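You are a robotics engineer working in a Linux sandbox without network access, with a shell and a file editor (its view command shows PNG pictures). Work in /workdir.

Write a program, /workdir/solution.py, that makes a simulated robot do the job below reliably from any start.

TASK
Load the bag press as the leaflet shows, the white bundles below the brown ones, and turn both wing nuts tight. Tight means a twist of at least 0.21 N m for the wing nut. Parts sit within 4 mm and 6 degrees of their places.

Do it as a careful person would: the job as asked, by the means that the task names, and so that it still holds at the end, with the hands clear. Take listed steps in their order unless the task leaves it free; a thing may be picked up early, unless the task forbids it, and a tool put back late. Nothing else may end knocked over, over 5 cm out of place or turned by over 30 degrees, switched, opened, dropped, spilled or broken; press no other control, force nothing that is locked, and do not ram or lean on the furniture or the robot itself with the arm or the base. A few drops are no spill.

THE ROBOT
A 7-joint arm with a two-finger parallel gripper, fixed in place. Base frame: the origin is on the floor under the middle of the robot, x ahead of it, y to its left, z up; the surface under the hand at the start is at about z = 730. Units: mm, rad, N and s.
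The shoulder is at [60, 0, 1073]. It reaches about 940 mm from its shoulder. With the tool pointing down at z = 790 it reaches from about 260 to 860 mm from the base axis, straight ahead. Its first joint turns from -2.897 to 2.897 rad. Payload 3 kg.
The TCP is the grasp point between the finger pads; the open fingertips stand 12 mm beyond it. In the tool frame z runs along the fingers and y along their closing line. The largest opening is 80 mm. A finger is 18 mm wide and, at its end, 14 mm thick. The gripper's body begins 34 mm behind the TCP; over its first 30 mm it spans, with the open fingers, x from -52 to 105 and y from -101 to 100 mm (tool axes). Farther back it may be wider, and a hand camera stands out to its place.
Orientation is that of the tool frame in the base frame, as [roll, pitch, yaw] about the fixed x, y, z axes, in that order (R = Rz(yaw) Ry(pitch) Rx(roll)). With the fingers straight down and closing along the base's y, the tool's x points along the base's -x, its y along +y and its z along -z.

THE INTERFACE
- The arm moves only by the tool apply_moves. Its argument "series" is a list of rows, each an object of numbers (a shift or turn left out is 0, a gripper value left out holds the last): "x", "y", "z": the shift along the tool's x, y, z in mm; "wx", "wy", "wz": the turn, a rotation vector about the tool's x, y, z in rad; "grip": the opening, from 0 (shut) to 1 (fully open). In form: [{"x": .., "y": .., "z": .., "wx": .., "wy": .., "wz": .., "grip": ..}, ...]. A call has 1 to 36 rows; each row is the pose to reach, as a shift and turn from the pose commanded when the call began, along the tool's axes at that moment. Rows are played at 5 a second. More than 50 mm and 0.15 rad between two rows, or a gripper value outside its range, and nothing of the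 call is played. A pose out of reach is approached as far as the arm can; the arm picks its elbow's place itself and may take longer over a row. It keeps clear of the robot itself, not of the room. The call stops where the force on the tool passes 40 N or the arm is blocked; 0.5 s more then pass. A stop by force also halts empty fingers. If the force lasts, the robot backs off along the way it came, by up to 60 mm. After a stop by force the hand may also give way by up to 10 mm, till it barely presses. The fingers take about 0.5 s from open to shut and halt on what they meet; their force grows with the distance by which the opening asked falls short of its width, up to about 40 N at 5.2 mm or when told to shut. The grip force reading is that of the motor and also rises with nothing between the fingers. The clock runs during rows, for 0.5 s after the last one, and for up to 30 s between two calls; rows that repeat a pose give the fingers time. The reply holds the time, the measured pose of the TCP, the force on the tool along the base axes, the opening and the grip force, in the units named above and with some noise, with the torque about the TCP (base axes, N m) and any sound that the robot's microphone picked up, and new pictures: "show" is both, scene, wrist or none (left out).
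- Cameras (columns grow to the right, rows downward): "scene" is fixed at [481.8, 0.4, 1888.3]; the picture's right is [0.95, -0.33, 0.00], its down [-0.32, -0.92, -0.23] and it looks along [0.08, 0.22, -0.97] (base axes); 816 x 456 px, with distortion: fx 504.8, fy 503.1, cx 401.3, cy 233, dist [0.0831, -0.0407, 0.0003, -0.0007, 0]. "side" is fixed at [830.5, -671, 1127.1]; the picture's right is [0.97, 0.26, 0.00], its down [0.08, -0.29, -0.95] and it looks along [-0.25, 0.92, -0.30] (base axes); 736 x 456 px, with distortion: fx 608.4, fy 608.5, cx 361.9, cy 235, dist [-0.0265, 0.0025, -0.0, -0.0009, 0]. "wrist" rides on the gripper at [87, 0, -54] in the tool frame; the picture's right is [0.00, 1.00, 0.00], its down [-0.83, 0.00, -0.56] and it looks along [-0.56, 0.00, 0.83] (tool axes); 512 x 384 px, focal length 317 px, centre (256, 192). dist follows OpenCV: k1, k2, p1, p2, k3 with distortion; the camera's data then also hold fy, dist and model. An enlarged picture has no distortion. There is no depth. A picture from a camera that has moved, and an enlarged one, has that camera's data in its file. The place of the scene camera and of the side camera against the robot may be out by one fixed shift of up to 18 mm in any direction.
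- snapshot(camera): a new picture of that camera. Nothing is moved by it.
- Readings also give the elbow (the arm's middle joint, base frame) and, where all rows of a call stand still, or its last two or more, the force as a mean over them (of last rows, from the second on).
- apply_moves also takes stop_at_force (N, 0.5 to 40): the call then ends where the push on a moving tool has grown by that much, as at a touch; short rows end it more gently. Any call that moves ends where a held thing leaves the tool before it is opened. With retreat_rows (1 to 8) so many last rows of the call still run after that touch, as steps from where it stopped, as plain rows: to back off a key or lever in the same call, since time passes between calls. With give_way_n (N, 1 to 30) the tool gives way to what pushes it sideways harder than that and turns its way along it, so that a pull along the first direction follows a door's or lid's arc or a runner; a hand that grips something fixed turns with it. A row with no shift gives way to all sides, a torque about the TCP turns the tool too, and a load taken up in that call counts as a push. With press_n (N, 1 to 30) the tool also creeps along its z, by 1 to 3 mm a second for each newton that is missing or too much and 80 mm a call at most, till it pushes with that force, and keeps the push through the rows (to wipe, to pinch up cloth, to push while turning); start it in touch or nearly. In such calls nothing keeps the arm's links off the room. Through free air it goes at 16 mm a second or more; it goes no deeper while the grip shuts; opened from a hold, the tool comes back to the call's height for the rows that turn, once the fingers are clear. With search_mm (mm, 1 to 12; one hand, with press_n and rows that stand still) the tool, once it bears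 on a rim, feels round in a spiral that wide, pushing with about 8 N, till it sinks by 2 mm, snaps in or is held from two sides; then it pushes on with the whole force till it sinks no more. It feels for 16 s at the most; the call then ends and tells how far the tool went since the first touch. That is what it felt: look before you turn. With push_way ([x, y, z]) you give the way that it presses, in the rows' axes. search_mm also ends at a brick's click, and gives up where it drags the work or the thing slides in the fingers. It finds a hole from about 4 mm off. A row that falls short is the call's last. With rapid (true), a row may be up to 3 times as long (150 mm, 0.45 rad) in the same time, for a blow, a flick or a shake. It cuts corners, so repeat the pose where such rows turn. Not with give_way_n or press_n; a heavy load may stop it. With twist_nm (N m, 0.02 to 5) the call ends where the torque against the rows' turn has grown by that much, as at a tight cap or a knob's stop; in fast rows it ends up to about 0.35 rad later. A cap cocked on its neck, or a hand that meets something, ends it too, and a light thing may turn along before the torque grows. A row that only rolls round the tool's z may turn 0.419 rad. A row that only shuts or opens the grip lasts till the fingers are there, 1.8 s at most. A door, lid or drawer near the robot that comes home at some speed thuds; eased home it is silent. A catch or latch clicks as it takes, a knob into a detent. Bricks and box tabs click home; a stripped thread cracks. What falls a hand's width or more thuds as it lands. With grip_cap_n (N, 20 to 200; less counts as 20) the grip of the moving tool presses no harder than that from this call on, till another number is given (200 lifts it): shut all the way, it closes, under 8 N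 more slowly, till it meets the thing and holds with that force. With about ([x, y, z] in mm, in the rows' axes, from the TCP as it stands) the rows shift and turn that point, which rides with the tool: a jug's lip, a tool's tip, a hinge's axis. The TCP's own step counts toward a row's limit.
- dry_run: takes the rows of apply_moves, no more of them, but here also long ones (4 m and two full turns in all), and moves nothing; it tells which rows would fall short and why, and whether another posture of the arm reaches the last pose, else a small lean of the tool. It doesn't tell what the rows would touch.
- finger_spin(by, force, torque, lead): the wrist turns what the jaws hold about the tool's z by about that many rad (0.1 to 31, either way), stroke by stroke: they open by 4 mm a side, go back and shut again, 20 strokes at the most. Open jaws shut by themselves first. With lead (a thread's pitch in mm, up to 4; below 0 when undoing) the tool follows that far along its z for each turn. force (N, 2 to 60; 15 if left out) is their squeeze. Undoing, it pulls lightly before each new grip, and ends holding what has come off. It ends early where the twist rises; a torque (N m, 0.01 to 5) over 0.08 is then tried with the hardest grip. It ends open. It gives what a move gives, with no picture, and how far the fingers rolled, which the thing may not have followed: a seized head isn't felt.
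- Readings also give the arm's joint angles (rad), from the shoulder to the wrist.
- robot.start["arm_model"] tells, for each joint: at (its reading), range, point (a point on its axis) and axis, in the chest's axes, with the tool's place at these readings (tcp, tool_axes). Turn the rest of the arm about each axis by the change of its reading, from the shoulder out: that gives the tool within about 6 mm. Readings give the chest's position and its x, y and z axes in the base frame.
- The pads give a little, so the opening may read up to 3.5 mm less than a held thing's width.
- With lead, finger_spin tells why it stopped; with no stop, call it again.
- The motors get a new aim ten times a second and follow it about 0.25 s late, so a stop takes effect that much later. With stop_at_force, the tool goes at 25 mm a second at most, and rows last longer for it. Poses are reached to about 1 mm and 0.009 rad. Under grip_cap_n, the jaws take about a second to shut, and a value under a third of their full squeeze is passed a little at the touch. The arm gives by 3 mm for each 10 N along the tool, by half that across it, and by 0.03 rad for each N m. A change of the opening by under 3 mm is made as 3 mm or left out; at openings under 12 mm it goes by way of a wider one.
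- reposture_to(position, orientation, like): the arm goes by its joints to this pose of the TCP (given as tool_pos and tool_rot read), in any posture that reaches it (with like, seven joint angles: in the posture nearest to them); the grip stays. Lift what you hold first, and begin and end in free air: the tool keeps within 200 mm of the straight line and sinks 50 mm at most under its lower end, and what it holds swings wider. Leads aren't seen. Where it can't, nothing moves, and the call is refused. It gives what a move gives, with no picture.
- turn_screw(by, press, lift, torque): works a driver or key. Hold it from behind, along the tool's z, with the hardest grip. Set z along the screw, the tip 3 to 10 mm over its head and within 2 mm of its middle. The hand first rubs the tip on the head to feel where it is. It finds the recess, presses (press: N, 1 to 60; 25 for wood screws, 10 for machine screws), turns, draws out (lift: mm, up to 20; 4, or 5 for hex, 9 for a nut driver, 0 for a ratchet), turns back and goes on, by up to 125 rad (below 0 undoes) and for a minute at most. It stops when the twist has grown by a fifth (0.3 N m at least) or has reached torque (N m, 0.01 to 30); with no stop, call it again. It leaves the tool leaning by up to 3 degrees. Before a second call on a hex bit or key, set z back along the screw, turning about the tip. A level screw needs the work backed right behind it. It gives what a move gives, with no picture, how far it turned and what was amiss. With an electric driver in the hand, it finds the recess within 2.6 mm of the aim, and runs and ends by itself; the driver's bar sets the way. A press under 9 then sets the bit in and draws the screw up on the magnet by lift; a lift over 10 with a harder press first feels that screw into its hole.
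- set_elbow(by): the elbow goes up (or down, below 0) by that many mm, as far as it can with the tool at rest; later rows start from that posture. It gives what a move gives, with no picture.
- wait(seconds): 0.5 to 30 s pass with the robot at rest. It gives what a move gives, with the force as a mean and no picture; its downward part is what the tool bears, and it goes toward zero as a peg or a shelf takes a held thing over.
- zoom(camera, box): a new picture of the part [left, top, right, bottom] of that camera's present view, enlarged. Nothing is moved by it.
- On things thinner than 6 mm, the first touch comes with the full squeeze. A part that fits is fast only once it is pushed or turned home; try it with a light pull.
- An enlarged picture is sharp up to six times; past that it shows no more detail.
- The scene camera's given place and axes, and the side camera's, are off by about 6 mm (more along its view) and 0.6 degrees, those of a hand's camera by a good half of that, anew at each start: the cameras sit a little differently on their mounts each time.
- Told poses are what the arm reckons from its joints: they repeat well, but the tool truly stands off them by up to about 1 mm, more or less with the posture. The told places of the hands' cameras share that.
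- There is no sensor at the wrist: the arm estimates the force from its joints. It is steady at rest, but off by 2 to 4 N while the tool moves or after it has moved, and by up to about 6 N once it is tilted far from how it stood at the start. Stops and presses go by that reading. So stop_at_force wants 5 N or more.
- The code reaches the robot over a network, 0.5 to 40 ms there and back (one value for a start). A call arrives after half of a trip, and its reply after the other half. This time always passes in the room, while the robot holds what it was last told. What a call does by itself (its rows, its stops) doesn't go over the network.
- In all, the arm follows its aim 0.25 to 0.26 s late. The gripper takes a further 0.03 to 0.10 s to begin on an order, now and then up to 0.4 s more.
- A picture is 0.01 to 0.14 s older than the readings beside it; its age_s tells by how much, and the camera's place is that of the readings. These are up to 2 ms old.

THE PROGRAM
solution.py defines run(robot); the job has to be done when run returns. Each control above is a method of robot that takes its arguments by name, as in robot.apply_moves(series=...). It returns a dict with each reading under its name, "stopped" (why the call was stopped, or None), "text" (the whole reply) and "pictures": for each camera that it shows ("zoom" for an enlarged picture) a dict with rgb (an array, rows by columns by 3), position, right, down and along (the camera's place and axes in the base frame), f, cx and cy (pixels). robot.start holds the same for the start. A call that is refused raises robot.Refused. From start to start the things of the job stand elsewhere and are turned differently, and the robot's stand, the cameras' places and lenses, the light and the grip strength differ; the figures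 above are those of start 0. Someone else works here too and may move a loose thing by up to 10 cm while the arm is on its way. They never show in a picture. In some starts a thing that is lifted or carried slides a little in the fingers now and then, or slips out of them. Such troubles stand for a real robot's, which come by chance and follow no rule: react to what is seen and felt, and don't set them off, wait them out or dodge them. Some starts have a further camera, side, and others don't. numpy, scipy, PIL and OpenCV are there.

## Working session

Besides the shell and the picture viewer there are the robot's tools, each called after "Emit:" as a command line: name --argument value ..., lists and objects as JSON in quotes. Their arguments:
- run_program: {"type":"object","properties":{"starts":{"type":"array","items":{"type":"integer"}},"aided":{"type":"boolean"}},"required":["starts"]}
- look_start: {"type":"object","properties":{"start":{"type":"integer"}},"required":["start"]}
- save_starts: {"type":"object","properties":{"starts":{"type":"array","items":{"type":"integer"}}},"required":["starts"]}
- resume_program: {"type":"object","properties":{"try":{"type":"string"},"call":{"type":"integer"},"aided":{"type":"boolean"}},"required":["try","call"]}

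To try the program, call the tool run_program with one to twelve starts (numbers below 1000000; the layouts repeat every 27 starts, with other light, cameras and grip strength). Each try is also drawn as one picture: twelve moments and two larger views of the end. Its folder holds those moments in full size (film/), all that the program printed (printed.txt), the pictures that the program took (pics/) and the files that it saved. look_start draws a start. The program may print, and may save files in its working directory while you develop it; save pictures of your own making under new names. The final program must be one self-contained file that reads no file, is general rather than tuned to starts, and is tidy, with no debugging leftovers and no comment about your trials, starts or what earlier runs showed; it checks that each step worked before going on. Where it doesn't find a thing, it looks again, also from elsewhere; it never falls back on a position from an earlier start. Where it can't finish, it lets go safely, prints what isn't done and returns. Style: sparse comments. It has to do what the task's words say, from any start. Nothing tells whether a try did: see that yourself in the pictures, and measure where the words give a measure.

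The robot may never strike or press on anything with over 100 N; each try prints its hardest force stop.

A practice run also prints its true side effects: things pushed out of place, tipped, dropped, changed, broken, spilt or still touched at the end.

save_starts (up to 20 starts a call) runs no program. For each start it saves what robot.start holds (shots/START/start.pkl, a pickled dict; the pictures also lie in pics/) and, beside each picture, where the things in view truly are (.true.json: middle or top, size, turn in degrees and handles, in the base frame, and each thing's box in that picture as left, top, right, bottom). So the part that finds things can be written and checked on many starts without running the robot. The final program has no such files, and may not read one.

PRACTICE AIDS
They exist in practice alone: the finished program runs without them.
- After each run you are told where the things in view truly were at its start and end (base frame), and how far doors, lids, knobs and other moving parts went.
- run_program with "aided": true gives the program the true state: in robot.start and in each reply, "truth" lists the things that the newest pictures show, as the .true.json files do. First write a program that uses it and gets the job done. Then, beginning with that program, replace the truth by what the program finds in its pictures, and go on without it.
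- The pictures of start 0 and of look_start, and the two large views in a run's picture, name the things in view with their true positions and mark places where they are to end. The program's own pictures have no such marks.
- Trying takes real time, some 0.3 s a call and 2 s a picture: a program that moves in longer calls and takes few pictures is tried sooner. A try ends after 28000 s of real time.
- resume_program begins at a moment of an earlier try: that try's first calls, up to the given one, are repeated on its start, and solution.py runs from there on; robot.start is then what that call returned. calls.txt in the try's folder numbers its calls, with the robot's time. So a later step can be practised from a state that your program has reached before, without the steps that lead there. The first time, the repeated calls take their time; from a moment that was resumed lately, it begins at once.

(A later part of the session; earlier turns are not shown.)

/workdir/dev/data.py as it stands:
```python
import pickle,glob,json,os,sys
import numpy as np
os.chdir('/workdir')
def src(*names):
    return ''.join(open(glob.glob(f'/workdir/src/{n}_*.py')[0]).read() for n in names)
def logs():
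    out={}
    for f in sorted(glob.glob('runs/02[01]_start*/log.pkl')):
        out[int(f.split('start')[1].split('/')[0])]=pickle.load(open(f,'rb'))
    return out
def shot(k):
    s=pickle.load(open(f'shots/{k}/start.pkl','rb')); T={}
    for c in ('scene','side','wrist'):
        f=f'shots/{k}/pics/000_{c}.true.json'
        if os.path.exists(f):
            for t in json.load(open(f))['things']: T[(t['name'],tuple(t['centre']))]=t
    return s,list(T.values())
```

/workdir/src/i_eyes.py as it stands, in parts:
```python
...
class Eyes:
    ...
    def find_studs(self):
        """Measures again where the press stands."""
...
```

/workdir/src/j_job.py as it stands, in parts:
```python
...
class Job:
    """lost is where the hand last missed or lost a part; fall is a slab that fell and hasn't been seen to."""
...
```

```bash
cd /workdir; cat src/j_job.py; cat dev/trace.py; cat dev/build.sh; cat dev/lg; cat dev/ed.py
```

```text
# ---------------------------------------------------------------- the job

TWIST = 0.8
LEAD = 1.5
ATTEMPTS = 15


class Job:
    """lost is where the hand last missed or lost a part; fall is a slab that fell and hasn't been seen to."""

    def __init__(self, robot):
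        self.arm, self.room = Arm(robot), Room()
        self.chain = self.arm.chain
        self.plan = Planner(self.arm, HandCamera(self.arm), self.room)
        self.hand = Hand(self.arm, self.plan, self.room)
        self.eyes = Eyes(robot, self.hand)
        self.lost = self.fall = None
        self.tries = 0

    def steps(self):
        """Each has a name, an action and a test of its outcome."""
        yield "finding the press", self.eyes.get_bearings, None
        for number, kind in enumerate(ORDER, 1):
            yield f"layer {number} ({kind})", self.lay_slab, partial(self.stacked, number)
        for number, end in enumerate((-1, 1), 1):
            yield f"washer {number}", partial(self.put_washer, end), partial(self.eyes.washer_on, end)
        for number, end in enumerate((-1, 1), 1):
            yield f"wing nut {number}", partial(self.put_nut, end), partial(self.eyes.nut_on, end)
        yield "tightening the wing nuts", self.tighten, None

    def attempt(self, action, test):
        self.lost, self.tries, reason = None, 0, "it didn't pass its check"
        for snag in self.room.of("snag"):
            self.room.forget(snag)
        while self.tries < ATTEMPTS:
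            try:
                action()
                self.lost = None
                if not test:
                    return
            except Trouble as trouble:
                reason = trouble
                self.tries += 4 * isinstance(trouble, Missing)
                self.recover()
            with suppress(Trouble):
                if test and test():
                    return
            self.tries += 1
        raise Trouble(reason)

    def recover(self):
        """Ends with the hand empty and up; what it held goes back where it was taken."""
        arm, hand = self.arm, self.hand
        with suppress(Trouble):
            if hand.held and hand.holds():
                hand.set_down(hand.grasp.tool)
        self.lost = at_height(arm.pose.p, TABLE)
        if hand.held and hand.held.kind in COLOUR_OF:
            self.fall = Thing(hand.held.kind, arm.pose @ hand.held.pose)
        if hand.held and hand.holds():
            arm.lower(TABLE + 16, 7)
            hand.release()
        hand.held = None
        with suppress(Trouble):
            hand.rise()
        arm.grip(80)

    def search_points(self):
        azimuth = self.chain.azimuth(self.room.bed.p)
        points = [self.chain.polar(azimuth + radians(turn), radius, TABLE)
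                  for turn, radius in product(range(-54, 55, 27), (400, 620))]
        return [point for point in points if self.room.inside(point) > -120]

    def searches(self, kind, near):
        """Ever wider ways to look for a part."""
        eyes, bed = self.eyes, self.room.bed.p
        if near is not None:
            eyes.look_around(near)
        yield
        yield eyes.survey()
        if kind in COLOUR_OF and near is not None:
            yield self.clear_fallen(kind, near)
        for point in self.search_points():
            yield eyes.look_around(point)
        for turn in (0, pi / 2, -pi / 2):
            yield eyes.look_around(bed, turn)
        yield eyes.survey(other_side=True)
        if kind in COLOUR_OF:
            for point in [bed] + self.search_points():
                yield self.clear_fallen(kind, point)

    def find_slab(self, kind):
        """One that fell comes first, since it may be in the way."""
        def order(slab):
            if self.lost is not None:
                return 0, length(slab.pose.p - self.lost)
            return not self.plan.slab_grasp(slab, slab), self.chain.radius(slab.pose.p)

        for _ in self.searches(kind, self.lost):
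            for place in sorted(self.room.of(kind), key=order):
                slab = self.eyes.measure_slab(place)
                if slab:
                    return slab
        raise Missing(f"no {kind} is to be found")

    def find_metal(self, kind, grasp_for):
        room, tried = self.room, []
        rests = room.of("rest")

        def odds(thing):
            on_rest = any(over(rest, thing.pose.p, 5) for rest in rests)
            off_table = max(0, -room.inside(thing.pose.p))
            fallen = self.lost is not None and length(thing.pose.p - self.lost) < 130 and thing.score > 0.22
            return (fallen, thing.kind == kind, off_table < 100, on_rest == (kind == "washer"),
                    thing.score - off_table / 200)

        near = rests[0].pose.p if self.lost is None and kind == "washer" and rests and not room.of(kind) else self.lost
        for _ in self.searches(kind, near):
            for place in sorted(room.of(kind, "metal"), key=odds, reverse=True):
                if sum(length((place.pose.p - point)[:2]) < 20 for point in tried) < 2:
                    tried.append(place.pose.p)
                    thing = self.eyes.measure_metal(place)
                    if thing and thing.kind == kind and grasp_for(thing):
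                        return thing
        raise Missing(f"no {kind} is to be found within reach")

    def pick(self, thing, grasp):
        if not grasp:
            raise Trouble(f"there is no room to get at the {thing.kind}")
        self.hand.hover(grasp, 42 if thing.kind in COLOUR_OF else 32)
        self.eyes.check(thing)
        self.hand.take(thing, grasp)

    def move_slab(self, slab, grasp):
        """Lays it flat in a handy place."""
        hand, plan = self.hand, self.plan
        self.pick(slab, grasp)
        hand.rise(CARRY + 0.7 * SIZES[slab.kind][0] * abs(slab.pose.R[2, 0]))
        return hand.set_down(plan.setting_down(hand.held, grasp.pitch, 70, lambda laid: plan.slab_grasp(laid, None, 3)))

    def clear_fallen(self, kind, point):
        """Gets a slab off what it has fallen on, if there is one near the point."""
        for _ in range(5):
            slab = self.eyes.fallen_slab(kind, point)
            if not slab:
                return
            self.room.things.append(slab)
            try:
                grasp = self.plan.awkward_grasp(slab, slab, lifts=(0, 4))
                if grasp:
                    self.lost = self.move_slab(slab, grasp).pose.p
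                    return
                tool, shift = self.plan.pull_down(slab)
                self.hand.pull_down(tool, shift)
                point = self.lost = at_height(slab.pose.p + shift, TABLE)
            finally:
                self.room.forget(slab)
        raise Trouble(f"the fallen {kind} can't be laid flat")

    def pick_slab(self, kind):
        """One that is hard to get at is first slid or moved to a handier place."""
        hand, plan = self.hand, self.plan
        slab, stuck = self.find_slab(kind), False
        for _ in range(8):
            if not plan.slab_grasp(slab, slab):
                self.eyes.confirm_metal_near(slab)
            if grasp := plan.slab_grasp(slab, slab):
                return self.pick(slab, grasp)
            before, grasp = slab.pose, plan.awkward_grasp(slab, slab)
            slide = None if stuck and grasp else plan.drag(slab, upright=bool(grasp))
            if slide:
                hand.drag(slab, *slide)
            else:
                slab = self.move_slab(slab, grasp)
            slab = self.eyes.measure_slab(slab) or self.find_slab(kind)
            stuck = length(slab.pose.p - before.p) < 6
        raise Trouble(f"the {kind} can't be brought into reach")

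    def hold_over(self, targets, gap):
        """Brings the held thing over the handiest target, gap above the studs; gives the tool's pose at the target."""
        held = self.hand.held
        targets = [target for target in targets if self.plan.reaches(target @ held.pose.inverse())]
        if not targets:
            raise Trouble("the press is out of reach")
        target = min(targets, key=lambda target: self.plan.roll_to(target @ held.pose.inverse()))
        self.hand.fly(target @ held.pose.inverse())
        if "bundle" not in held.kind:
            self.eyes.in_hand()
        tool = target @ held.pose.inverse()
        self.arm.settle(tool.shifted((self.room.stud(1)[2] + gap - target.p[2]) * UP))
        return tool

    def put_down(self, z, margin):
        self.arm.lower(z, 8)
        self.hand.check_hold()
        if self.arm.pose.p[2] > z + margin:
            raise Trouble(f"the {self.hand.held.kind} doesn't go down")
        self.arm.ease_off()
        self.hand.release()
        self.hand.rise()

    def after_fall(self):
        """The slab may have landed on other things, and may have shifted the bundle on top of the stack."""
        room = self.room
        self.clear_fallen(self.fall.kind, at_height(self.fall.pose.p, TABLE))
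        self.fall = None
        if "bundle" in room.parts[-1].kind:
            kind = room.parts.pop().kind
            if not self.slab_laid() and not self.askew(kind):
                self.clear_fallen(kind, room.bed.p)

    def askew(self, kind):
        """A slab that is on the stack but not in its place, if there is one."""
        slabs = (slab for slab in self.room.of(kind) if slab.pose.p[2] > TABLE + 5)
        return next((slab for slab in slabs if over(self.room.press()[0], slab.pose.p, 0)), None)

    def fetch_far_slabs(self):
        """Those behind the press, before the stack shuts them in."""
        plan = self.plan
        for place in self.room.of(*ORDER):
            behind = plan.far_out(place) and clearance(place.pose.place(skin_of(place.kind)), self.room.press()) < 110
            if behind and not plan.slab_grasp(place, place) and plan.awkward_grasp(place, place):
                slab = self.eyes.measure_slab(place)
                if slab and (grasp := plan.awkward_grasp(slab, slab)):
                    self.move_slab(slab, grasp)

    def lay_slab(self):
        room = self.room
        if self.fall:
            self.after_fall()
        elif not self.tries:
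            self.fetch_far_slabs()
        elif self.lost is not None and self.tries % 3 == 0:
            self.clear_fallen(ORDER[room.layers()], self.lost)
        kind = ORDER[room.layers()]
        if slab := self.askew(kind):
            room.forget(slab)
            self.pick(slab, self.plan.slab_grasp(slab, None))
        else:
            self.pick_slab(kind)
        tool = self.hold_over([room.bed @ frame(z=room.top(), yaw=end) for end in (0, pi)], 4)
        self.put_down(tool.p[2] - 2, 7 if "bundle" in kind else 5)

    def stacked(self, number):
        return self.slab_laid() and self.room.layers() == number

    def slab_laid(self):
        """Whether the next layer is in its place; if so, it counts as part of the press from now on."""
        room = self.room
        kind = ORDER[room.layers()]
        self.eyes.find_studs()
        slab = self.eyes.top_slab(kind)
        if slab.score < (0.38 if self.lost is None else 0.5):
            return False
        pose = room.bed.inverse() @ slab.pose
        if length(pose.p[:2]) > (2.9 if "bundle" in kind else 3.5) or abs(wrap(pose.yaw, pi)) > radians(2.5):
            room.add(Thing(kind, slab.pose.lifted_to(room.seat(0)[2] + 1)))
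            return False
        room.things = [thing for thing in room.things if not over(slab, thing.pose.p, 0)]
        room.parts.append(Thing(kind, frame(z=room.top())))
        return True

    def put_washer(self, end):
        self.eyes.find_stud(end)
        washer = self.find_metal("washer", self.plan.washer_grasp)
        self.pick(washer, self.plan.washer_grasp(washer))
        tool = self.hold_over([Pose(self.room.seat(end), yawed(radians(turn))) for turn in range(0, 360, 15)], 3)
        self.put_down(tool.p[2] + 1, 4)

    def raise_nut(self, nut, grasp):
        """Tips a nut up as far as the hand can; one that leans on its wings is only laid flat."""
        hand = self.hand
        self.pick(nut, grasp)
        turn = tilt_of(nut) - radians(88) if tilt_of(nut) > radians(100) else radians(75)
        pitch = np.clip(grasp.pitch - np.sign(grasp.pitch) * turn, radians(-28), radians(45))
        return hand.set_down(self.plan.setting_down(hand.held, pitch, 64, self.plan.suits_nut))

    def stand_nut(self):
        """Gets a nut upright on the table, by way of a handier place where need be."""
        hand, plan = self.hand, self.plan
        nut = self.find_metal("nut", plan.loose_grasp)
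        for _ in range(8):
            if stands(nut) and (grasp := plan.standing_grasp(nut)):
                return nut, grasp
            if lies_level(nut) and (grasp := plan.raising_grasp(nut, nut)):
                nut = self.raise_nut(nut, grasp)
            else:
                grasp = plan.loose_grasp(nut)
                self.pick(nut, grasp)
                nut = hand.set_down(plan.setting_down(hand.held, grasp.pitch, 64, plan.suits_nut))
            self.lost = nut.pose.p
            nut = self.eyes.measure_metal(nut)
            if not nut or nut.kind != "nut":
                nut = self.find_metal("nut", plan.loose_grasp)
        raise Trouble("the nut won't stand")

    def start_nut(self, end):
        arm, hand, room = self.arm, self.hand, self.room
        self.eyes.find_stud(end)
        self.pick(*self.stand_nut())
        tip = room.stud(end)
        wound_back = hand_at(self.chain.azimuth(tip) + pi + 3.1)
        tool = self.hold_over([Pose(tip, yawed(heading(wound_back @ hand.held.pose.R[:, 0])))], 3)
        arm.lower(tool.p[2] - 4, 7)
        hand.check_hold()
        arm.roll(4.9, 0, 0.25, press_n=6)
        threaded = arm.pose
        arm.play([threaded.shifted(pull * UP) for pull in (1, 2, 3, 4, 4)])
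        if arm.pose.p[2] > threaded.p[2] + 1.4:
            raise Trouble("the nut doesn't take on the thread")
        arm.move(threaded.shifted(UP))
        room.parts.append(Thing("metal", room.bed.inverse() @ Pose(tip + 3 * UP, room.bed.R)))
        hand.release()
        hand.rise()

    def put_nut(self, end):
        if not self.eyes.nut_on(end):
            self.start_nut(end)
        self.screw(end, 5, 0.4)

    def grip_hub(self):
        """Tries a little higher where the fingertips close on the washer."""
        arm = self.arm
        for _ in range(3):
            if 15 < arm.grip(0, grip_cap_n=200) < 24:
                return
            arm.grip(62)
            arm.move(arm.aim.shifted(2 * UP))
        raise Trouble("the grip missed the nut's hub")

    def screw(self, end, strokes, step):
        """Turns a nut by its hub, half a turn a stroke; tells whether it stood firm against the twist."""
        arm, chain = self.arm, self.chain
        nut = self.eyes.nut_on(end)
        if not nut:
            self.eyes.find_bed()
            raise Trouble("the nut isn't on its stud")
        grip = at_height(nut.pose.p, self.room.seat(end)[2] + SIZES["washer"][2] + 14.5)
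        tools = [Pose(grip, hand_at(nut.pose.yaw + side * pi / 2)) for side in (-1, 1)]
        tool = min(tools, key=lambda tool: (chain.solve(tool, 0.15) is None, chain.roll_of(tool)))
        self.hand.fly(tool, 62)
        arm.settle(tool.shifted(28 * UP))
        if not arm.lower(grip[2], 8) and arm.pose.p[2] > grip[2] + 3:
            raise Trouble("the hand met something over the nut")
        for left in reversed(range(strokes)):
            self.grip_hub()
            start = arm.joints[6]
            angle = min(pi, chain.high[6] - 0.2 - start)
            sink = LEAD * angle / (2 * pi)
            free = arm.roll(angle, sink, step, twist_nm=TWIST)
            rolled = arm.joints[6] - start
            arm.grip(62)
            if not free or not left:
                break
            arm.roll(-pi, -sink, 0.41)
        self.hand.rise()
        # The fingers may slide on the hub till they bear on the wings, so only a look tells if the nut turned.
        after = not free and rolled < 1.2 and self.eyes.nut_on(end)
        return bool(after) and abs(wrap(after.pose.yaw - nut.pose.yaw, pi)) < radians(4)

    def tighten(self):
        """By turns, till both nuts stand firm one after the other."""
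        before = False
        for end in (-1, 1) * 14:
            firm = self.screw(end, 1, 0.15)
            if firm and before:
                return
            before = firm
        raise Trouble("the nuts don't get tight")


def run(robot):
    job = Job(robot)
    steps = list(job.steps())
    for done, (name, action, test) in enumerate(steps):
        try:
            job.attempt(action, test)
        except (Trouble, robot.Refused) as trouble:
            print(f"Stopped at {name}: {trouble}. Not done: {', '.join(step[0] for step in steps[done:])}.")
            break
    with suppress(Trouble, robot.Refused):
        job.recover()
        job.eyes.park()


# ======== dev trace
import traceback as _tb, time as _time, pickle as _pickle
_LOG=open('log.txt','w'); _D=[0]; _N=[0]; _P=[0]; _JOB=[None]; _TRUTH=[None]
def _f(x):
    if isinstance(x,Pose):
        e=Rotation.from_matrix(x.R)
        if x.R[2,2]<-.5: s='h%.1f/%.1f'%(math.degrees(x.yaw),math.degrees(math.asin(x.R[2,0])))
        else: s='%.1f/%.1f/%.1f'%tuple(e.as_euler('ZYX',degrees=True))
        return '<%.1f %.1f %.1f %s>'%(*x.p,s)
    if isinstance(x,Thing): return '%s%s%.2f'%(x.kind,_f(x.pose),x.score)
    if isinstance(x,Grasp): return 'G%s%d'%(_f(x.tool),x.opening)
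    if isinstance(x,np.ndarray): return str(np.round(x,1).tolist()) if x.size<8 else 'arr'
    if isinstance(x,(list,tuple)): return '['+' '.join(_f(y) for y in x[:4])+(' +%d'%(len(x)-4) if len(x)>4 else '')+']'
    if isinstance(x,(float,np.floating)): return '%.2f'%x
    if isinstance(x,(str,int,bool,np.bool_)) or x is None: return str(x)
    return '.'
def say(*a): _LOG.write('  '*_D[0]+' '.join(x if isinstance(x,str) else _f(x) for x in a)+'\n'); _LOG.flush()
def _wrap(owner,name,deep=True,after=None):
    fn=getattr(owner,name) if owner else globals()[name]
    def w(*a,**k):
        b=a[1:] if owner else a
        if deep: say('>',name,*b,'#%d'%_N[0]); _D[0]+=1
        try: r=fn(*a,**k)
        except Trouble as e:
            if deep: _D[0]-=1
            if not getattr(e,'said',0): say('!!',name,str(e)); e.said=1
            raise
        if deep: _D[0]-=1
        if not deep: say('=',name,*b,'->',r,*(after(a[0]) if after else ()))
        elif r is not None or after: say('<',name,r,*(after(a[0]) if after else ()))
        return r
    if owner: setattr(owner,name,w)
    else: globals()[name]=w
for _n in 'lay_slab slab_laid after_fall clear_fallen move_slab put_washer put_nut start_nut raise_nut stand_nut screw tighten recover pick hold_over'.split():
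    if hasattr(Job,_n): _wrap(Job,_n)
for _n in 'take set_down drag pull_down'.split(): _wrap(Hand,_n)
for _n in 'get_bearings measure_slab measure_metal check fallen_slab'.split(): _wrap(Eyes,_n)
for _n in 'top_slab nut_on slabs_in washer_on identify stud_tip'.split(): _wrap(Eyes,_n,False)
_wrap(Eyes,'adjust',False,lambda s:(s.room.bed,s.wrist.mount,s.wrist.base))
_wrap(Eyes,'register',False,lambda s:(s.scene.base,))
_wrap(Eyes,'look_around',False,lambda s:tuple(s.room.of('metal')))
_ff=find_fallen
def find_fallen(*a):
    r=_ff(*a); d=[]
    for t in r:
        if all(length(t.pose.p-o.pose.p)>15 for o in d): d.append(t)
    say('. find_fallen',*d[:4])
    if _TRUTH[0]: say('. truth',*['%s yaw %s tilt %s'%(t['centre'],t['yaw'],t['tilt']) for t in _TRUTH[0].values() if _NAME.get(t['name'])==a[1]])
    return r
_ih=Eyes.in_hand
def _ih2(s):
    a=s.hand.held.pose; r=_ih(s); say('= in_hand',s.hand.held.kind,s.hand.held.pose.p-a.p,np.degrees(turn_between(a.R,s.hand.held.pose.R)),r); return r
Eyes.in_hand=_ih2
def _after(name,who,show):
    fn=globals()[name]
    def w(*a):
        import sys
        r=fn(*a)
        if sys._getframe(1).f_code.co_name in who: say('.',name,show(r))
        return r
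    globals()[name]=w
_after('fit_stud',['stud_tip'],lambda r:r[1]); _after('fit_washer',['washer_on','identify'],lambda r:r); _after('fit_nut',['identify'],lambda r:r); _after('best_fit',['nut_on'],lambda r:r); _after('greyness',['nut_on','<listcomp>','identify'],lambda r:r)
_pl=Arm.play
def _pl2(s,*a,**k):
    import sys
    r=_pl(s,*a,**k)
    if sys._getframe(1).f_code.co_name=='start_nut': say('= pull',*_st(s))
    return r
Arm.play=_pl2
_wrap(Eyes,'find_bed',False,lambda s:(s.room.bed,))
_wrap(Eyes,'find_studs',False,lambda s:(s.room.bed,))
_wrap(Eyes,'read_scene',False,lambda s:tuple(s.room.things))
_st=lambda s:(s.pose,'F',np.array(s.reply['force']),'T',s.reply['ft_torque'][2],'op',s.opening,str(s.reply['stopped'] or '')[15:45])
for _n in 'lower roll grip'.split(): _wrap(Arm,_n,False,_st)
_wrap(Arm,'settle',False,lambda s:(s.pose,))
_wrap(Planner,'drag',False)
_fp=fit_pose
def fit_pose(views,outline,guess,spread,reaches):
    r=_fp(views,outline,guess,spread,reaches)
    import sys
    if sys._getframe(1).f_code.co_name=='check' or sys._getframe(2).f_code.co_name=='check': say('fit',guess.inverse()@r[0],r[1])
    return r
_NAME={'press bed':'bed','white bag bundle':'white bundle','brown bag bundle':'brown bundle','press board':'board','press beam':'beam','wing nut':'nut'}
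class _Robot:
    def __init__(s,r): s._r=r; s.start=r.start; s.Refused=r.Refused
    def __getattr__(s,n):
        fn=getattr(s._r,n)
        def w(**k):
            o=fn(**k); _N[0]+=1
            if n in('snapshot','zoom'):
                say('pic #%d %s'%(_N[0],k['camera']))
                j=_JOB[0]; T=o.get('truth')
                if T: _TRUTH[0]={i:t for i,t in enumerate(T)}
                import sys
                if T and sys._getframe(3).f_code.co_name=='nut_on':
                    m=j.arm.pose.p
                    say('  truth stud',*[np.array(min((t for t in T if t['name']==x),key=lambda t:length(np.array(t['centre'])-m),default={'centre':[0]})['centre']) for x in('wing nut','washer')])
                if T and j and j.hand.held:
                    mine=j.arm.pose@j.hand.held.pose; m=middle_of(Thing(j.hand.held.kind,mine))
                    t=min(T,key=lambda t:length(np.array(t['centre'])-m)); say('  truth held',t['name'],(np.array(t['centre'])-m)@j.arm.pose.R,wrap(t['yaw']-math.degrees(mine.yaw),180),t['tilt'])
            if n=='reposture_to': say('reposture #%d'%_N[0])
            if o.get('stopped') and not(k.get('stop_at_force') or k.get('twist_nm')): say('STOP #%d'%_N[0],str(o['stopped']))
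            for key in set(o)-set(s.start)-{'truth','mean force','stops so far','stops so far 1',*[x for x in o if x.startswith(('stopped','stops so'))],"joints allow a turn about the tool's z of"}:
                if n=='apply_moves': say('key',key,str(o[key])[:80])
            return o
        return w
_init=Job.__init__
def _i(s,r): _init(s,r); _JOB[0]=s
Job.__init__=_i
_run=run
def run(robot):
    t=_time.process_time()
    try: _run(_Robot(robot))
    except Exception: say(_tb.format_exc()); print(_tb.format_exc()[-600:])
    say('END calls',_N[0],'cpu',_time.process_time()-t,'time',_JOB[0].arm.reply['time_s'])
    print('calls',_N[0],'troubles:',' | '.join(l.strip()[3:].replace('stopped in row','row').split(';')[0][:60] for l in open('log.txt') if l.strip().startswith('!!'))[:500])
    if 'truth' in robot.start:
        T=robot.snapshot(camera='scene')['truth']; b=[t for t in T if t['name']=='press bed']
        if b:
            B=Pose(at_height(b[0]['centre'],0),yawed(radians(b[0]['yaw'])))
            say('FINAL',' '.join('%s(%.0f,%.0f,%.0f,%.0f)'%(_NAME.get(t['name'],t['name'])[:3],*B.local(t['centre']),wrap(t['yaw']-b[0]['yaw'],180)*(t['size'][0]>100)) for t in sorted(T,key=lambda t:t['centre'][2]) if t['name'] not in('press bed','washer rest','leaflet')))
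_dr=Planner.drag
def _dr2(s,slab,upright):
    r=_dr(s,slab,upright)
    if r is None:
        say('room',*s.room.things)
        _pickle.dump(([(t.kind,t.pose.p,t.pose.R,t.score) for t in s.room.things],s.room.area,s.room.bed.p,s.room.bed.R,len(s.room.parts)),open('room%d.pkl'%_N[0],'wb'))
    return r
Planner.drag=_dr2
#!/bin/bash
cd /workdir
cat src/?_*.py > solution.py
[ "$1" = final ] || cat dev/trace.py $1 >> solution.py
python3 -m py_compile solution.py && (python3 -m pyflakes solution.py 2>/dev/null; wc -l solution.py)
#!/bin/bash
# lg RUN_START [pattern]
f=$(ls -d /workdir/runs/$1*/log.txt | head -1)
grep -v -e '^ *pic #' -e 'key joints' -e 'key mean' -e 'key stops so' -e 'reposture #' $f | sed 's/^ *//; s/ -> None//; s#/0.0/0.0>#>#g' | grep -E "${2:-.}" | cut -c1-${3:-170}
import glob
def path(n): return glob.glob(f'/workdir/src/{n}_*.py')[0]
def sub(n, old, new):
    s=open(path(n)).read(); assert s.count(old)==1,(n,old,s.count(old)); open(path(n),'w').write(s.replace(old,new))
def between(n, a, b, new):
    s=open(path(n)).read(); assert s.count(a)==1,(n,a,s.count(a)); i=s.index(a); j=s.index(b,i) if b else len(s); open(path(n),'w').write(s[:i]+new+s[j:])
```

```bash
cd /workdir; dev/lg 047_start1042 . 220 | head -50; ls runs/047_start1042; ls runs/047_start1042/pics 2>/dev/null | head; cat dev/runlog.py; cat dev/base0.py | head -20
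```

```text
> get_bearings #0
= read_scene . leaflet<631.3 444.7 730.0 -44.8>0.94 bed<418.4 334.9 730.0 143.5>0.96 board<601.8 120.8 730.0 44.2>0.91 board<549.8 186.8 730.0 42.3>0.90 board<747.3 71.8 730.0 69.9>0.92 brown bundle<227.6 452.7 730.0 45.
= adjust [[-1 .] [1 .] [-1 .] [1 .]] 15 -> 0.50 <411.1 326.4 730.0 144.3> <-0.1 -0.4 1.2 0.0/-0.0/0.0> <0.0 0.0 0.0 0.0>
= adjust [[-1 .] [1 .] [-1 .] [1 .] +8] 12 -> 0.25 <413.3 333.2 730.0 143.5> <1.3 2.5 6.1 -0.2/0.0/-0.1> <-0.2 0.7 -0.3 0.0>
= adjust [[-1 .] [1 .] [-1 .] [1 .] +8] 3 -> 0.83 <414.7 333.9 730.0 143.5> <-0.1 3.7 7.6 -0.2/0.1/-0.0> <-0.2 0.7 -0.3 0.0>
= slabs_in . [414.7, 333.9, 730.0] -> [beam<498.6 436.8 730.0 132.9>0.66 rest<266.6 607.6 730.0 132.3>0.61]
= slabs_in . [414.7, 333.9, 730.0] -> [rest<205.3 443.2 730.0 46.6>0.76 white bundle<250.9 278.2 730.0 104.3>0.69 beam<490.6 426.4 730.0 132.5>0.67 board<547.6 178.2 730.0 42.2>0.55 +1]
= register . [[[418.4, 334.9, 730.0] [414.7, 333.9, 730.0]] [[498.8, 427.4, 730.0] [498.6, 436.8, 730.0]] [[260.2, 600.6, 730.0] [266.6, 607.6, 730.0]] [[263.1, 282.5, 730.0] [250.9, 278.2, 730.0]] +2] <-14.2 1.6 24.1 -1
= read_scene . leaflet<629.3 446.7 730.0 -45.8>0.97 brown bundle<221.9 458.3 730.0 45.5>0.86 white bundle<255.1 283.6 730.0 103.6>0.94 board<543.9 179.6 730.0 41.5>0.70 beam<499.9 425.7 730.0 132.1>0.75 board<597.8 112.9
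> lay_slab #39
> measure_slab white bundle<255.1 283.6 730.0 103.6>0.94 #39
= slabs_in . [255.1, 283.6, 730.0] -> [white bundle<262.6 286.8 730.0 104.1>0.50]
< measure_slab white bundle<262.6 286.8 730.0 104.1>0.50
> pick white bundle<262.6 286.8 730.0 104.1>0.50 G<257.8 306.2 743.5 h-75.9/0.0>68 #42
= settle <257.8 306.2 785.5 h-75.9/0.0> <257.8 305.7 786.2 h-76.1/0.0>
> check white bundle<262.6 286.8 730.0 104.1>0.50 #48
fit <0.4 2.3 -0.0 -0.1> 0.44
> take white bundle<262.5 287.3 730.0 104.1>0.50 G<257.8 306.2 743.5 h-75.9/0.0>68 #49
= lower 743.50 8 -> True <258.0 306.2 743.4 h-76.1/0.0> F [-1.4, 0.1, 1.4] T 0.02 op 68.00 
= grip 0 -> 48.20 <257.9 306.2 743.5 h-76.1/0.0> F [-0.8, -0.2, 1.3] T 0.05 op 48.20 
> hold_over [<414.7 333.9 744.0 143.5> <414.7 333.9 744.0 -36.5>] 4 #51
= settle <399.1 345.5 889.5 h-36.7/0.0> <399.5 345.1 889.2 h-37.0/-0.1>
< hold_over <399.1 345.5 757.5 h-36.7/0.0>
= lower 755.52 8 -> False <400.2 345.5 758.1 h-37.1/0.3> F [-1.2, -0.4, 2.8] T 0.11 op 48.20 13: the force on the tool chan
= grip 68 -> 68.20 <400.3 345.5 758.1 h-37.1/0.3> F [0.0, -0.1, -0.1] T 0.22 op 68.20 
> slab_laid #63
. fit_stud 0.47
= stud_tip -1 5.65
. fit_stud 0.48
= stud_tip 1 5.65
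= find_bed <384.6 353.9 730.0 143.3>
. fit_stud 0.09
= stud_tip -1 5.64
. fit_stud 0.14
= stud_tip 1 5.64
= find_bed <384.6 353.9 730.0 143.3>
!! find_studs the studs aren't to be seen
> lay_slab #78
> measure_slab white bundle<417.3 722.5 730.0 129.2>0.27 #78
= slabs_in . [417.3, 722.5, 730.0] -> [white bundle<411.6 711.3 730.0 112.5>0.56]
= slabs_in . [411.6, 711.3, 730.0] -> []
= slabs_in . [411.6, 711.3, 730.0] -> []
= read_scene . leaflet<629.3 446.7 730.0 -45.8>0.97 brown bundle<221.8 458.2 730.0 45.5>0.86 board<544.0 179.6 730.0 41.4>0.70 board<597.8 112.9 730.0 42.8>0.68 beam<499.8 425.6 730.0 132.3>0.72 brown bundle<14.9 675.3 7
> measure_slab white bundle<416.2 722.3 730.0 128.8>0.26 #92
= slabs_in . [416.2, 722.3, 730.0] -> [white bundle<411.7 711.2 730.0 112.7>0.52]
= slabs_in . [411.7, 711.2, 730.0] -> []
= slabs_in . [411.7, 711.2, 730.0] -> []
= slabs_in . [457.4, -45.5, 730.0] -> [board<553.1 190.0 730.0 41.5>0.52 board<605.8 122.8 730.0 43.8>0.56]
= look_around [457.4, -45.5, 730.0] metal<197.3 738.7 730.0 0.0>0.55 metal<417.3 786.7 730.0 0.0>0.50 metal<155.3 572.7 730.0 0.0>0.49 metal<533.3 296.7 730.0 0.0>0.48 metal<273.3 594.7 730.0 0.0>0.38 metal<311.3 554.7 7
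= slabs_in . [676.0, -70.4, 730.0] -> []
calls.txt
film.png
log.txt
printed.txt
solution.py
exec(open('/workdir/dev/data.py').read()); exec(src('a','b','c','d','e','f'))
import re
from PIL import Image
np.set_printoptions(precision=2,suppress=True,linewidth=200)
def P(s):
    a=s.split(); return Pose(np.array(a[:3],float),Rotation.from_euler('ZYX',[float(x) for x in a[3].split('/')],degrees=True).as_matrix())
class Run:
    def __init__(s,name):
        s.dir=glob.glob(f'runs/{name}')[0]; s.lines=[l.strip() for l in open(s.dir+'/log.txt')]
        a=[l for l in s.lines if l.startswith('= adjust')][-1]; s.bed,s.mount,s.base=[P(x) for x in re.findall(r'<([^>]*)>',a.split('->')[1])]
        s.files=dict(zip([int(l.split()[1][1:]) for l in s.lines if l.startswith('pic #')],sorted((f for f in glob.glob(s.dir+'/pics/*.png') if '/000_' not in f),key=lambda f:int(f.split('/')[-1].split('_')[0]))))
        r=[l for l in s.lines if l.startswith('= register')]
        s.scene=P(re.findall(r'<([^>]*)>',r[-1].split('->')[1])[0]) if r else frame()
    def view(s,n):
        f=s.files[n]; pic=json.load(open(f[:-3]+'json')); pic['rgb']=np.array(Image.open(f).convert('RGB'))
        v=View(pic); v.raw=pic['rgb']; v.pose=s.scene@v.told if 'scene' in f else s.base@v.told@s.mount
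        return v
    def pic_before(s,i):
        while not s.lines[i].startswith('pic #'): i-=1
        return int(s.lines[i].split()[1][1:])
    def table(s):
        return s.view([int(l.split()[1][1:]) for l in s.lines if l.startswith('pic #') and 'wrist' in l][1]).table_tone()
def draw(v,pose,outline,s=1,im=None):
    if im is None: im=cv2.resize(v.raw,None,fx=s,fy=s,interpolation=cv2.INTER_CUBIC)
    for u in v.project(pose.place(outline(pose.local(v.pose.p))[0])): cv2.circle(im,tuple(int(c) for c in np.round((u+.5)*s-.5)),1,(255,0,255),-1)
    return im
def sheet(ims,cols,out='tmp/m1.png',scale=1):
    ims=[cv2.resize(i,None,fx=scale,fy=scale,interpolation=cv2.INTER_AREA) for i in ims]; ims+=[ims[0]*0]*(-len(ims)%cols)
    Image.fromarray(np.vstack([np.hstack(ims[i:i+cols]) for i in range(0,len(ims),cols)])).save(out)
import numpy as np, cv2, math, pickle
from math import radians as rad, pi
from scipy.spatial.transform import Rotation as Rot

def rotm(v): return Rot.from_rotvec(v).as_matrix()
def rotv(R): return Rot.from_matrix(R).as_rotvec()
def Rz(a): return rotm([0,0,a])
def unit(a): return np.array([math.cos(a),math.sin(a),0.])
UP=np.array([0,0,1.])
def down(a):
    c,s=math.cos(a),math.sin(a)
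    return np.array([[c,s,0],[s,-c,0],[0,0,-1.]])
def azim(p): return math.atan2(p[1],p[0]-60)
def relhead(h,p): return (h-azim(p)-rad(45))%(2*pi)+rad(45)

class Arm:
    def __init__(s, robot):
        s.r=robot; s.take(robot.start); s.log=[]; s.cp,s.cR=s.p.copy(),s.R.copy()
    def take(s, o):
        if 'tool_pos' in o:
```

```bash
cd /workdir; for r in runs/04[1567]_*; do n=$(basename $r); echo "$n $(dev/lg $n '^= adjust' 200 | sed 's/= adjust \[[^]]*\]*[^0-9]*//' | awk '{printf "%s ", $0}' | cut -c1-10) $(dev/lg $n '^= adjust' 250 | awk '{for(i=1;i<=NF;i++) if($i=="->") printf "%s ", $(i+1)}') $(dev/lg $n '^= adjust' 250 | tail -1 | sed 's/.*-> [0-9.]* <[^>]*> //')"; done
```

```text
041_start1000 1 .] [-1 . 0.01 0.01  <-2.5 1.3 -1.7 -0.0/-0.3/-0.1> <0.0 0.0 0.0 0.0>
041_start1001 1 .] [-1 . 0.08 0.24 0.24  <-1.3 -1.0 2.3 -0.2/0.4/-0.0> <0.6 -0.8 -0.1 0.0>
041_start1002 1 .] [-1 . 0.14 1.05 1.05  <-1.5 -0.5 -2.6 0.2/0.4/0.0> <0.9 0.3 -0.0 0.0>
041_start1003 1 .] [-1 . 0.02 0.40 0.41  <-0.1 0.5 8.1 -0.3/0.1/0.0> <-0.7 -0.4 -0.0 0.0>
041_start1004 1 .] [-1 . 0.44 0.29 0.28  <2.5 -0.4 3.1 0.1/0.1/0.1> <-0.5 -0.7 0.2 0.0>
041_start1005 1 .] [-1 . 0.06 0.39 0.40  <-2.7 -1.4 -2.7 -0.1/-0.3/-0.3> <-0.2 -0.8 -0.0 0.0>
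041_start1006 1 .] [-1 . 0.09 0.32 0.32  <-1.0 -3.1 1.5 -0.0/-0.2/-0.1> <-0.8 0.6 -0.4 0.0>
041_start1007 1 .] [-1 . 0.09 0.42 0.44  <-1.9 -2.8 3.6 0.1/0.3/-0.3> <-0.9 -0.3 0.1 0.0>
041_start1008 1 .] [-1 . 0.14 0.32 0.31  <-1.3 -1.6 2.6 0.1/0.2/-0.1> <-0.5 -0.4 -0.0 0.0>
041_start1009 1 .] [-1 . 0.05 0.26 0.25  <0.2 0.1 -0.2 0.0/0.1/-0.1> <-0.9 0.5 0.4 0.0>
041_start1010 1 .] [-1 . 0.07 1.32 1.30 0.07 0.68 0.68  <-4.1 -1.1 -3.1 -0.1/-0.0/0.1> <-0.4 -0.8 -0.2 0.0>
041_start1011 1 .] [-1 . 0.05 0.25 0.26  <2.7 -0.8 2.2 0.0/0.1/-0.4> <-1.1 -0.1 0.2 0.0>
045_start1000 1 .] [-1 . 0.50 0.92 1.00  <0.4 -0.5 7.5 0.4/-0.2/0.0> <-0.0 -0.6 0.0 0.0>
045_start1001 1 .] [-1 . 1.00 1.00 1.00  <-1.3 -1.0 2.2 -0.2/0.4/-0.0> <0.4 -0.7 -0.1 0.0>
045_start1008 1 .] [-1 . 1.00 1.00 1.00  <-1.4 -1.7 2.5 0.1/0.2/-0.1> <-0.5 -0.4 0.0 0.0>
045_start1012 1 .] [-1 . 1.00 1.00 1.00  <-1.8 1.1 5.0 -0.2/-0.2/-0.4> <-0.7 0.4 -0.1 0.0>
045_start1013 1 .] [-1 . 1.00 0.92 0.92  <1.0 -0.4 -1.0 0.1/0.1/-0.2> <-0.1 1.0 -0.0 0.0>
045_start1014 1 .] [-1 . 1.00 1.00 1.00  <1.6 -1.9 2.8 -0.1/-0.1/0.0> <0.6 0.5 -0.0 0.0>
045_start1015 1 .] [-1 . 1.00 1.00 1.00  <0.8 2.4 6.5 0.1/-0.1/0.3> <0.1 -0.9 0.1 0.0>
045_start1016 1 .] [-1 . 0.75 1.00 1.00  <3.2 -4.5 5.2 0.3/-0.6/-0.0> <0.6 0.7 -0.0 0.0>
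045_start1017 1 .] [-1 . 1.00 1.00 1.00  <-0.6 -2.2 -0.6 -0.1/-0.1/0.4> <0.7 0.1 -0.0 0.0>
045_start1018 1 .] [-1 . 1.00 1.00 1.00  <1.9 -0.5 -2.8 0.1/-0.1/0.1> <-0.8 -0.1 -0.2 0.0>
045_start1019 1 .] [-1 . 1.00 1.00 1.00  <1.2 -1.3 1.0 -0.2/0.2/0.1> <1.0 -0.2 0.1 0.0>
045_start1020 1 .] [-1 . 0.50 0.58 0.83  <-0.3 -3.2 8.1 -0.3/-0.1/-0.3> <-0.0 0.9 -0.2 0.0>
046_start1000 1 .] [-1 . 0.75 0.25 0.42 0.75 1.00 1.00  <0.3 -0.4 7.6 0.4/-0.2/0.1> <0.0 -0.8 -0.0 0.0>
046_start1021 1 .] [-1 . 1.00 1.00 1.00  <0.5 -2.5 2.3 0.1/0.0/-0.2> <0.8 -0.5 -0.1 0.0>
046_start1022 1 .] [-1 . 1.00 0.92 0.92  <-3.8 3.9 5.2 0.1/0.3/-0.3> <0.9 -0.1 -0.1 0.0>
046_start1023 1 .] [-1 . 0.50 1.00 1.00  <1.9 -2.2 5.8 -0.1/-0.0/0.4> <0.1 -0.7 -0.2 0.0>
046_start1024 1 .] [-1 . 1.00 1.00 1.00  <1.3 -3.6 2.8 -0.1/-0.1/0.0> <-0.6 -0.1 0.2 0.0>
046_start1025 1 .] [-1 . 1.00 1.00 1.00  <-1.4 -0.5 -0.7 0.4/0.3/-0.0> <-0.1 -0.9 0.1 0.0>
046_start1026 1 .] [-1 . 1.00 1.00 1.00  <1.6 1.4 -5.0 0.0/-0.2/0.1> <-0.8 0.3 -0.0 0.0>
046_start1027 1 .] [-1 . 1.00 1.00 1.00  <1.0 1.1 3.9 -0.1/0.2/-0.1> <-0.5 0.4 -0.3 0.0>
046_start1028 1 .] [-1 . 1.00 1.00 1.00  <1.0 -0.7 3.9 0.2/-0.2/-0.0> <-0.6 -0.5 0.3 0.0>
046_start1029 1 .] [-1 . 1.00 1.00 1.00  <-0.2 -4.2 3.1 0.0/0.1/0.2> <0.8 0.1 -0.0 0.0>
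046_start1030 1 .] [-1 . 1.00 1.00 1.00  <-1.7 -2.6 0.6 0.0/0.2/-0.1> <0.2 -0.8 -0.2 0.0>
046_start1031 1 .] [-1 . 1.00 1.00 1.00  <-0.5 -0.8 6.1 0.0/0.1/-0.2> <0.4 0.8 -0.4 0.0>
047_start1032 1 .] [-1 . 1.00 1.00 1.00  <0.7 3.6 4.0 0.1/-0.3/-0.2> <-0.6 0.4 0.2 0.0>
047_start1035 1 .] [-1 . 0.75 0.92 0.92  <3.8 5.0 -5.9 -0.0/0.2/0.2> <0.6 0.0 0.1 0.0>
047_start1037 1 .] [-1 . 1.00 1.00 1.00  <2.0 -1.3 1.9 -0.2/0.3/0.1> <-0.8 0.7 -0.4 0.0>
047_start1038 1 .] [-1 . 1.00 1.00 1.00  <0.6 -2.2 -4.6 -0.1/0.3/-0.1> <0.9 0.0 0.2 0.0>
047_start1040 1 .] [-1 . 1.00 1.00 1.00  <1.9 1.5 3.4 -0.2/0.3/0.2> <-0.6 -0.4 -0.1 0.0>
047_start1042 1 .] [-1 . 0.50 0.25 0.83  <-0.1 3.7 7.6 -0.2/0.1/-0.0> <-0.2 0.7 -0.3 0.0>
047_start1043 1 .] [-1 . 1.00 1.00 1.00  <1.4 0.1 0.7 0.2/-0.0/-0.2> <0.6 -0.6 -0.3 0.0>
047_start1051 1 .] [-1 . 1.00 1.00 1.00  <0.1 2.0 -2.8 -0.4/-0.1/-0.3> <-0.9 -0.2 0.1 0.0>
047_start1052 1 .] [-1 . 1.00 1.00 1.00  <2.4 -1.1 6.0 0.2/-0.1/-0.0> <0.7 -0.3 0.3 0.0>
047_start1053 1 .] [-1 . 1.00 1.00 1.00  <3.2 -0.7 4.3 -0.1/0.1/-0.1> <0.7 -0.4 -0.1 0.0>
047_start1054 1 .] [-1 . 1.00 1.00 1.00  <0.2 0.1 -0.3 -0.3/-0.1/0.2> <0.6 -0.6 0.1 0.0>
047_start1056 1 .] [-1 . 1.00 1.00 1.00  <-1.7 -2.4 -3.9 0.1/0.0/-0.3> <-1.0 -0.2 0.3 0.0>
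```

```bash
cd /workdir; cat > dev/cal.py <<'E'


def _steps(s):
    yield "finding the press", s.eyes.get_bearings, None
    yield "studs", lambda: _try(s), None
def _try(s):
    with suppress(Trouble): s.eyes.find_studs()
Job.steps=_steps
E
dev/build.sh dev/cal.py
```

```text
2371 solution.py
```

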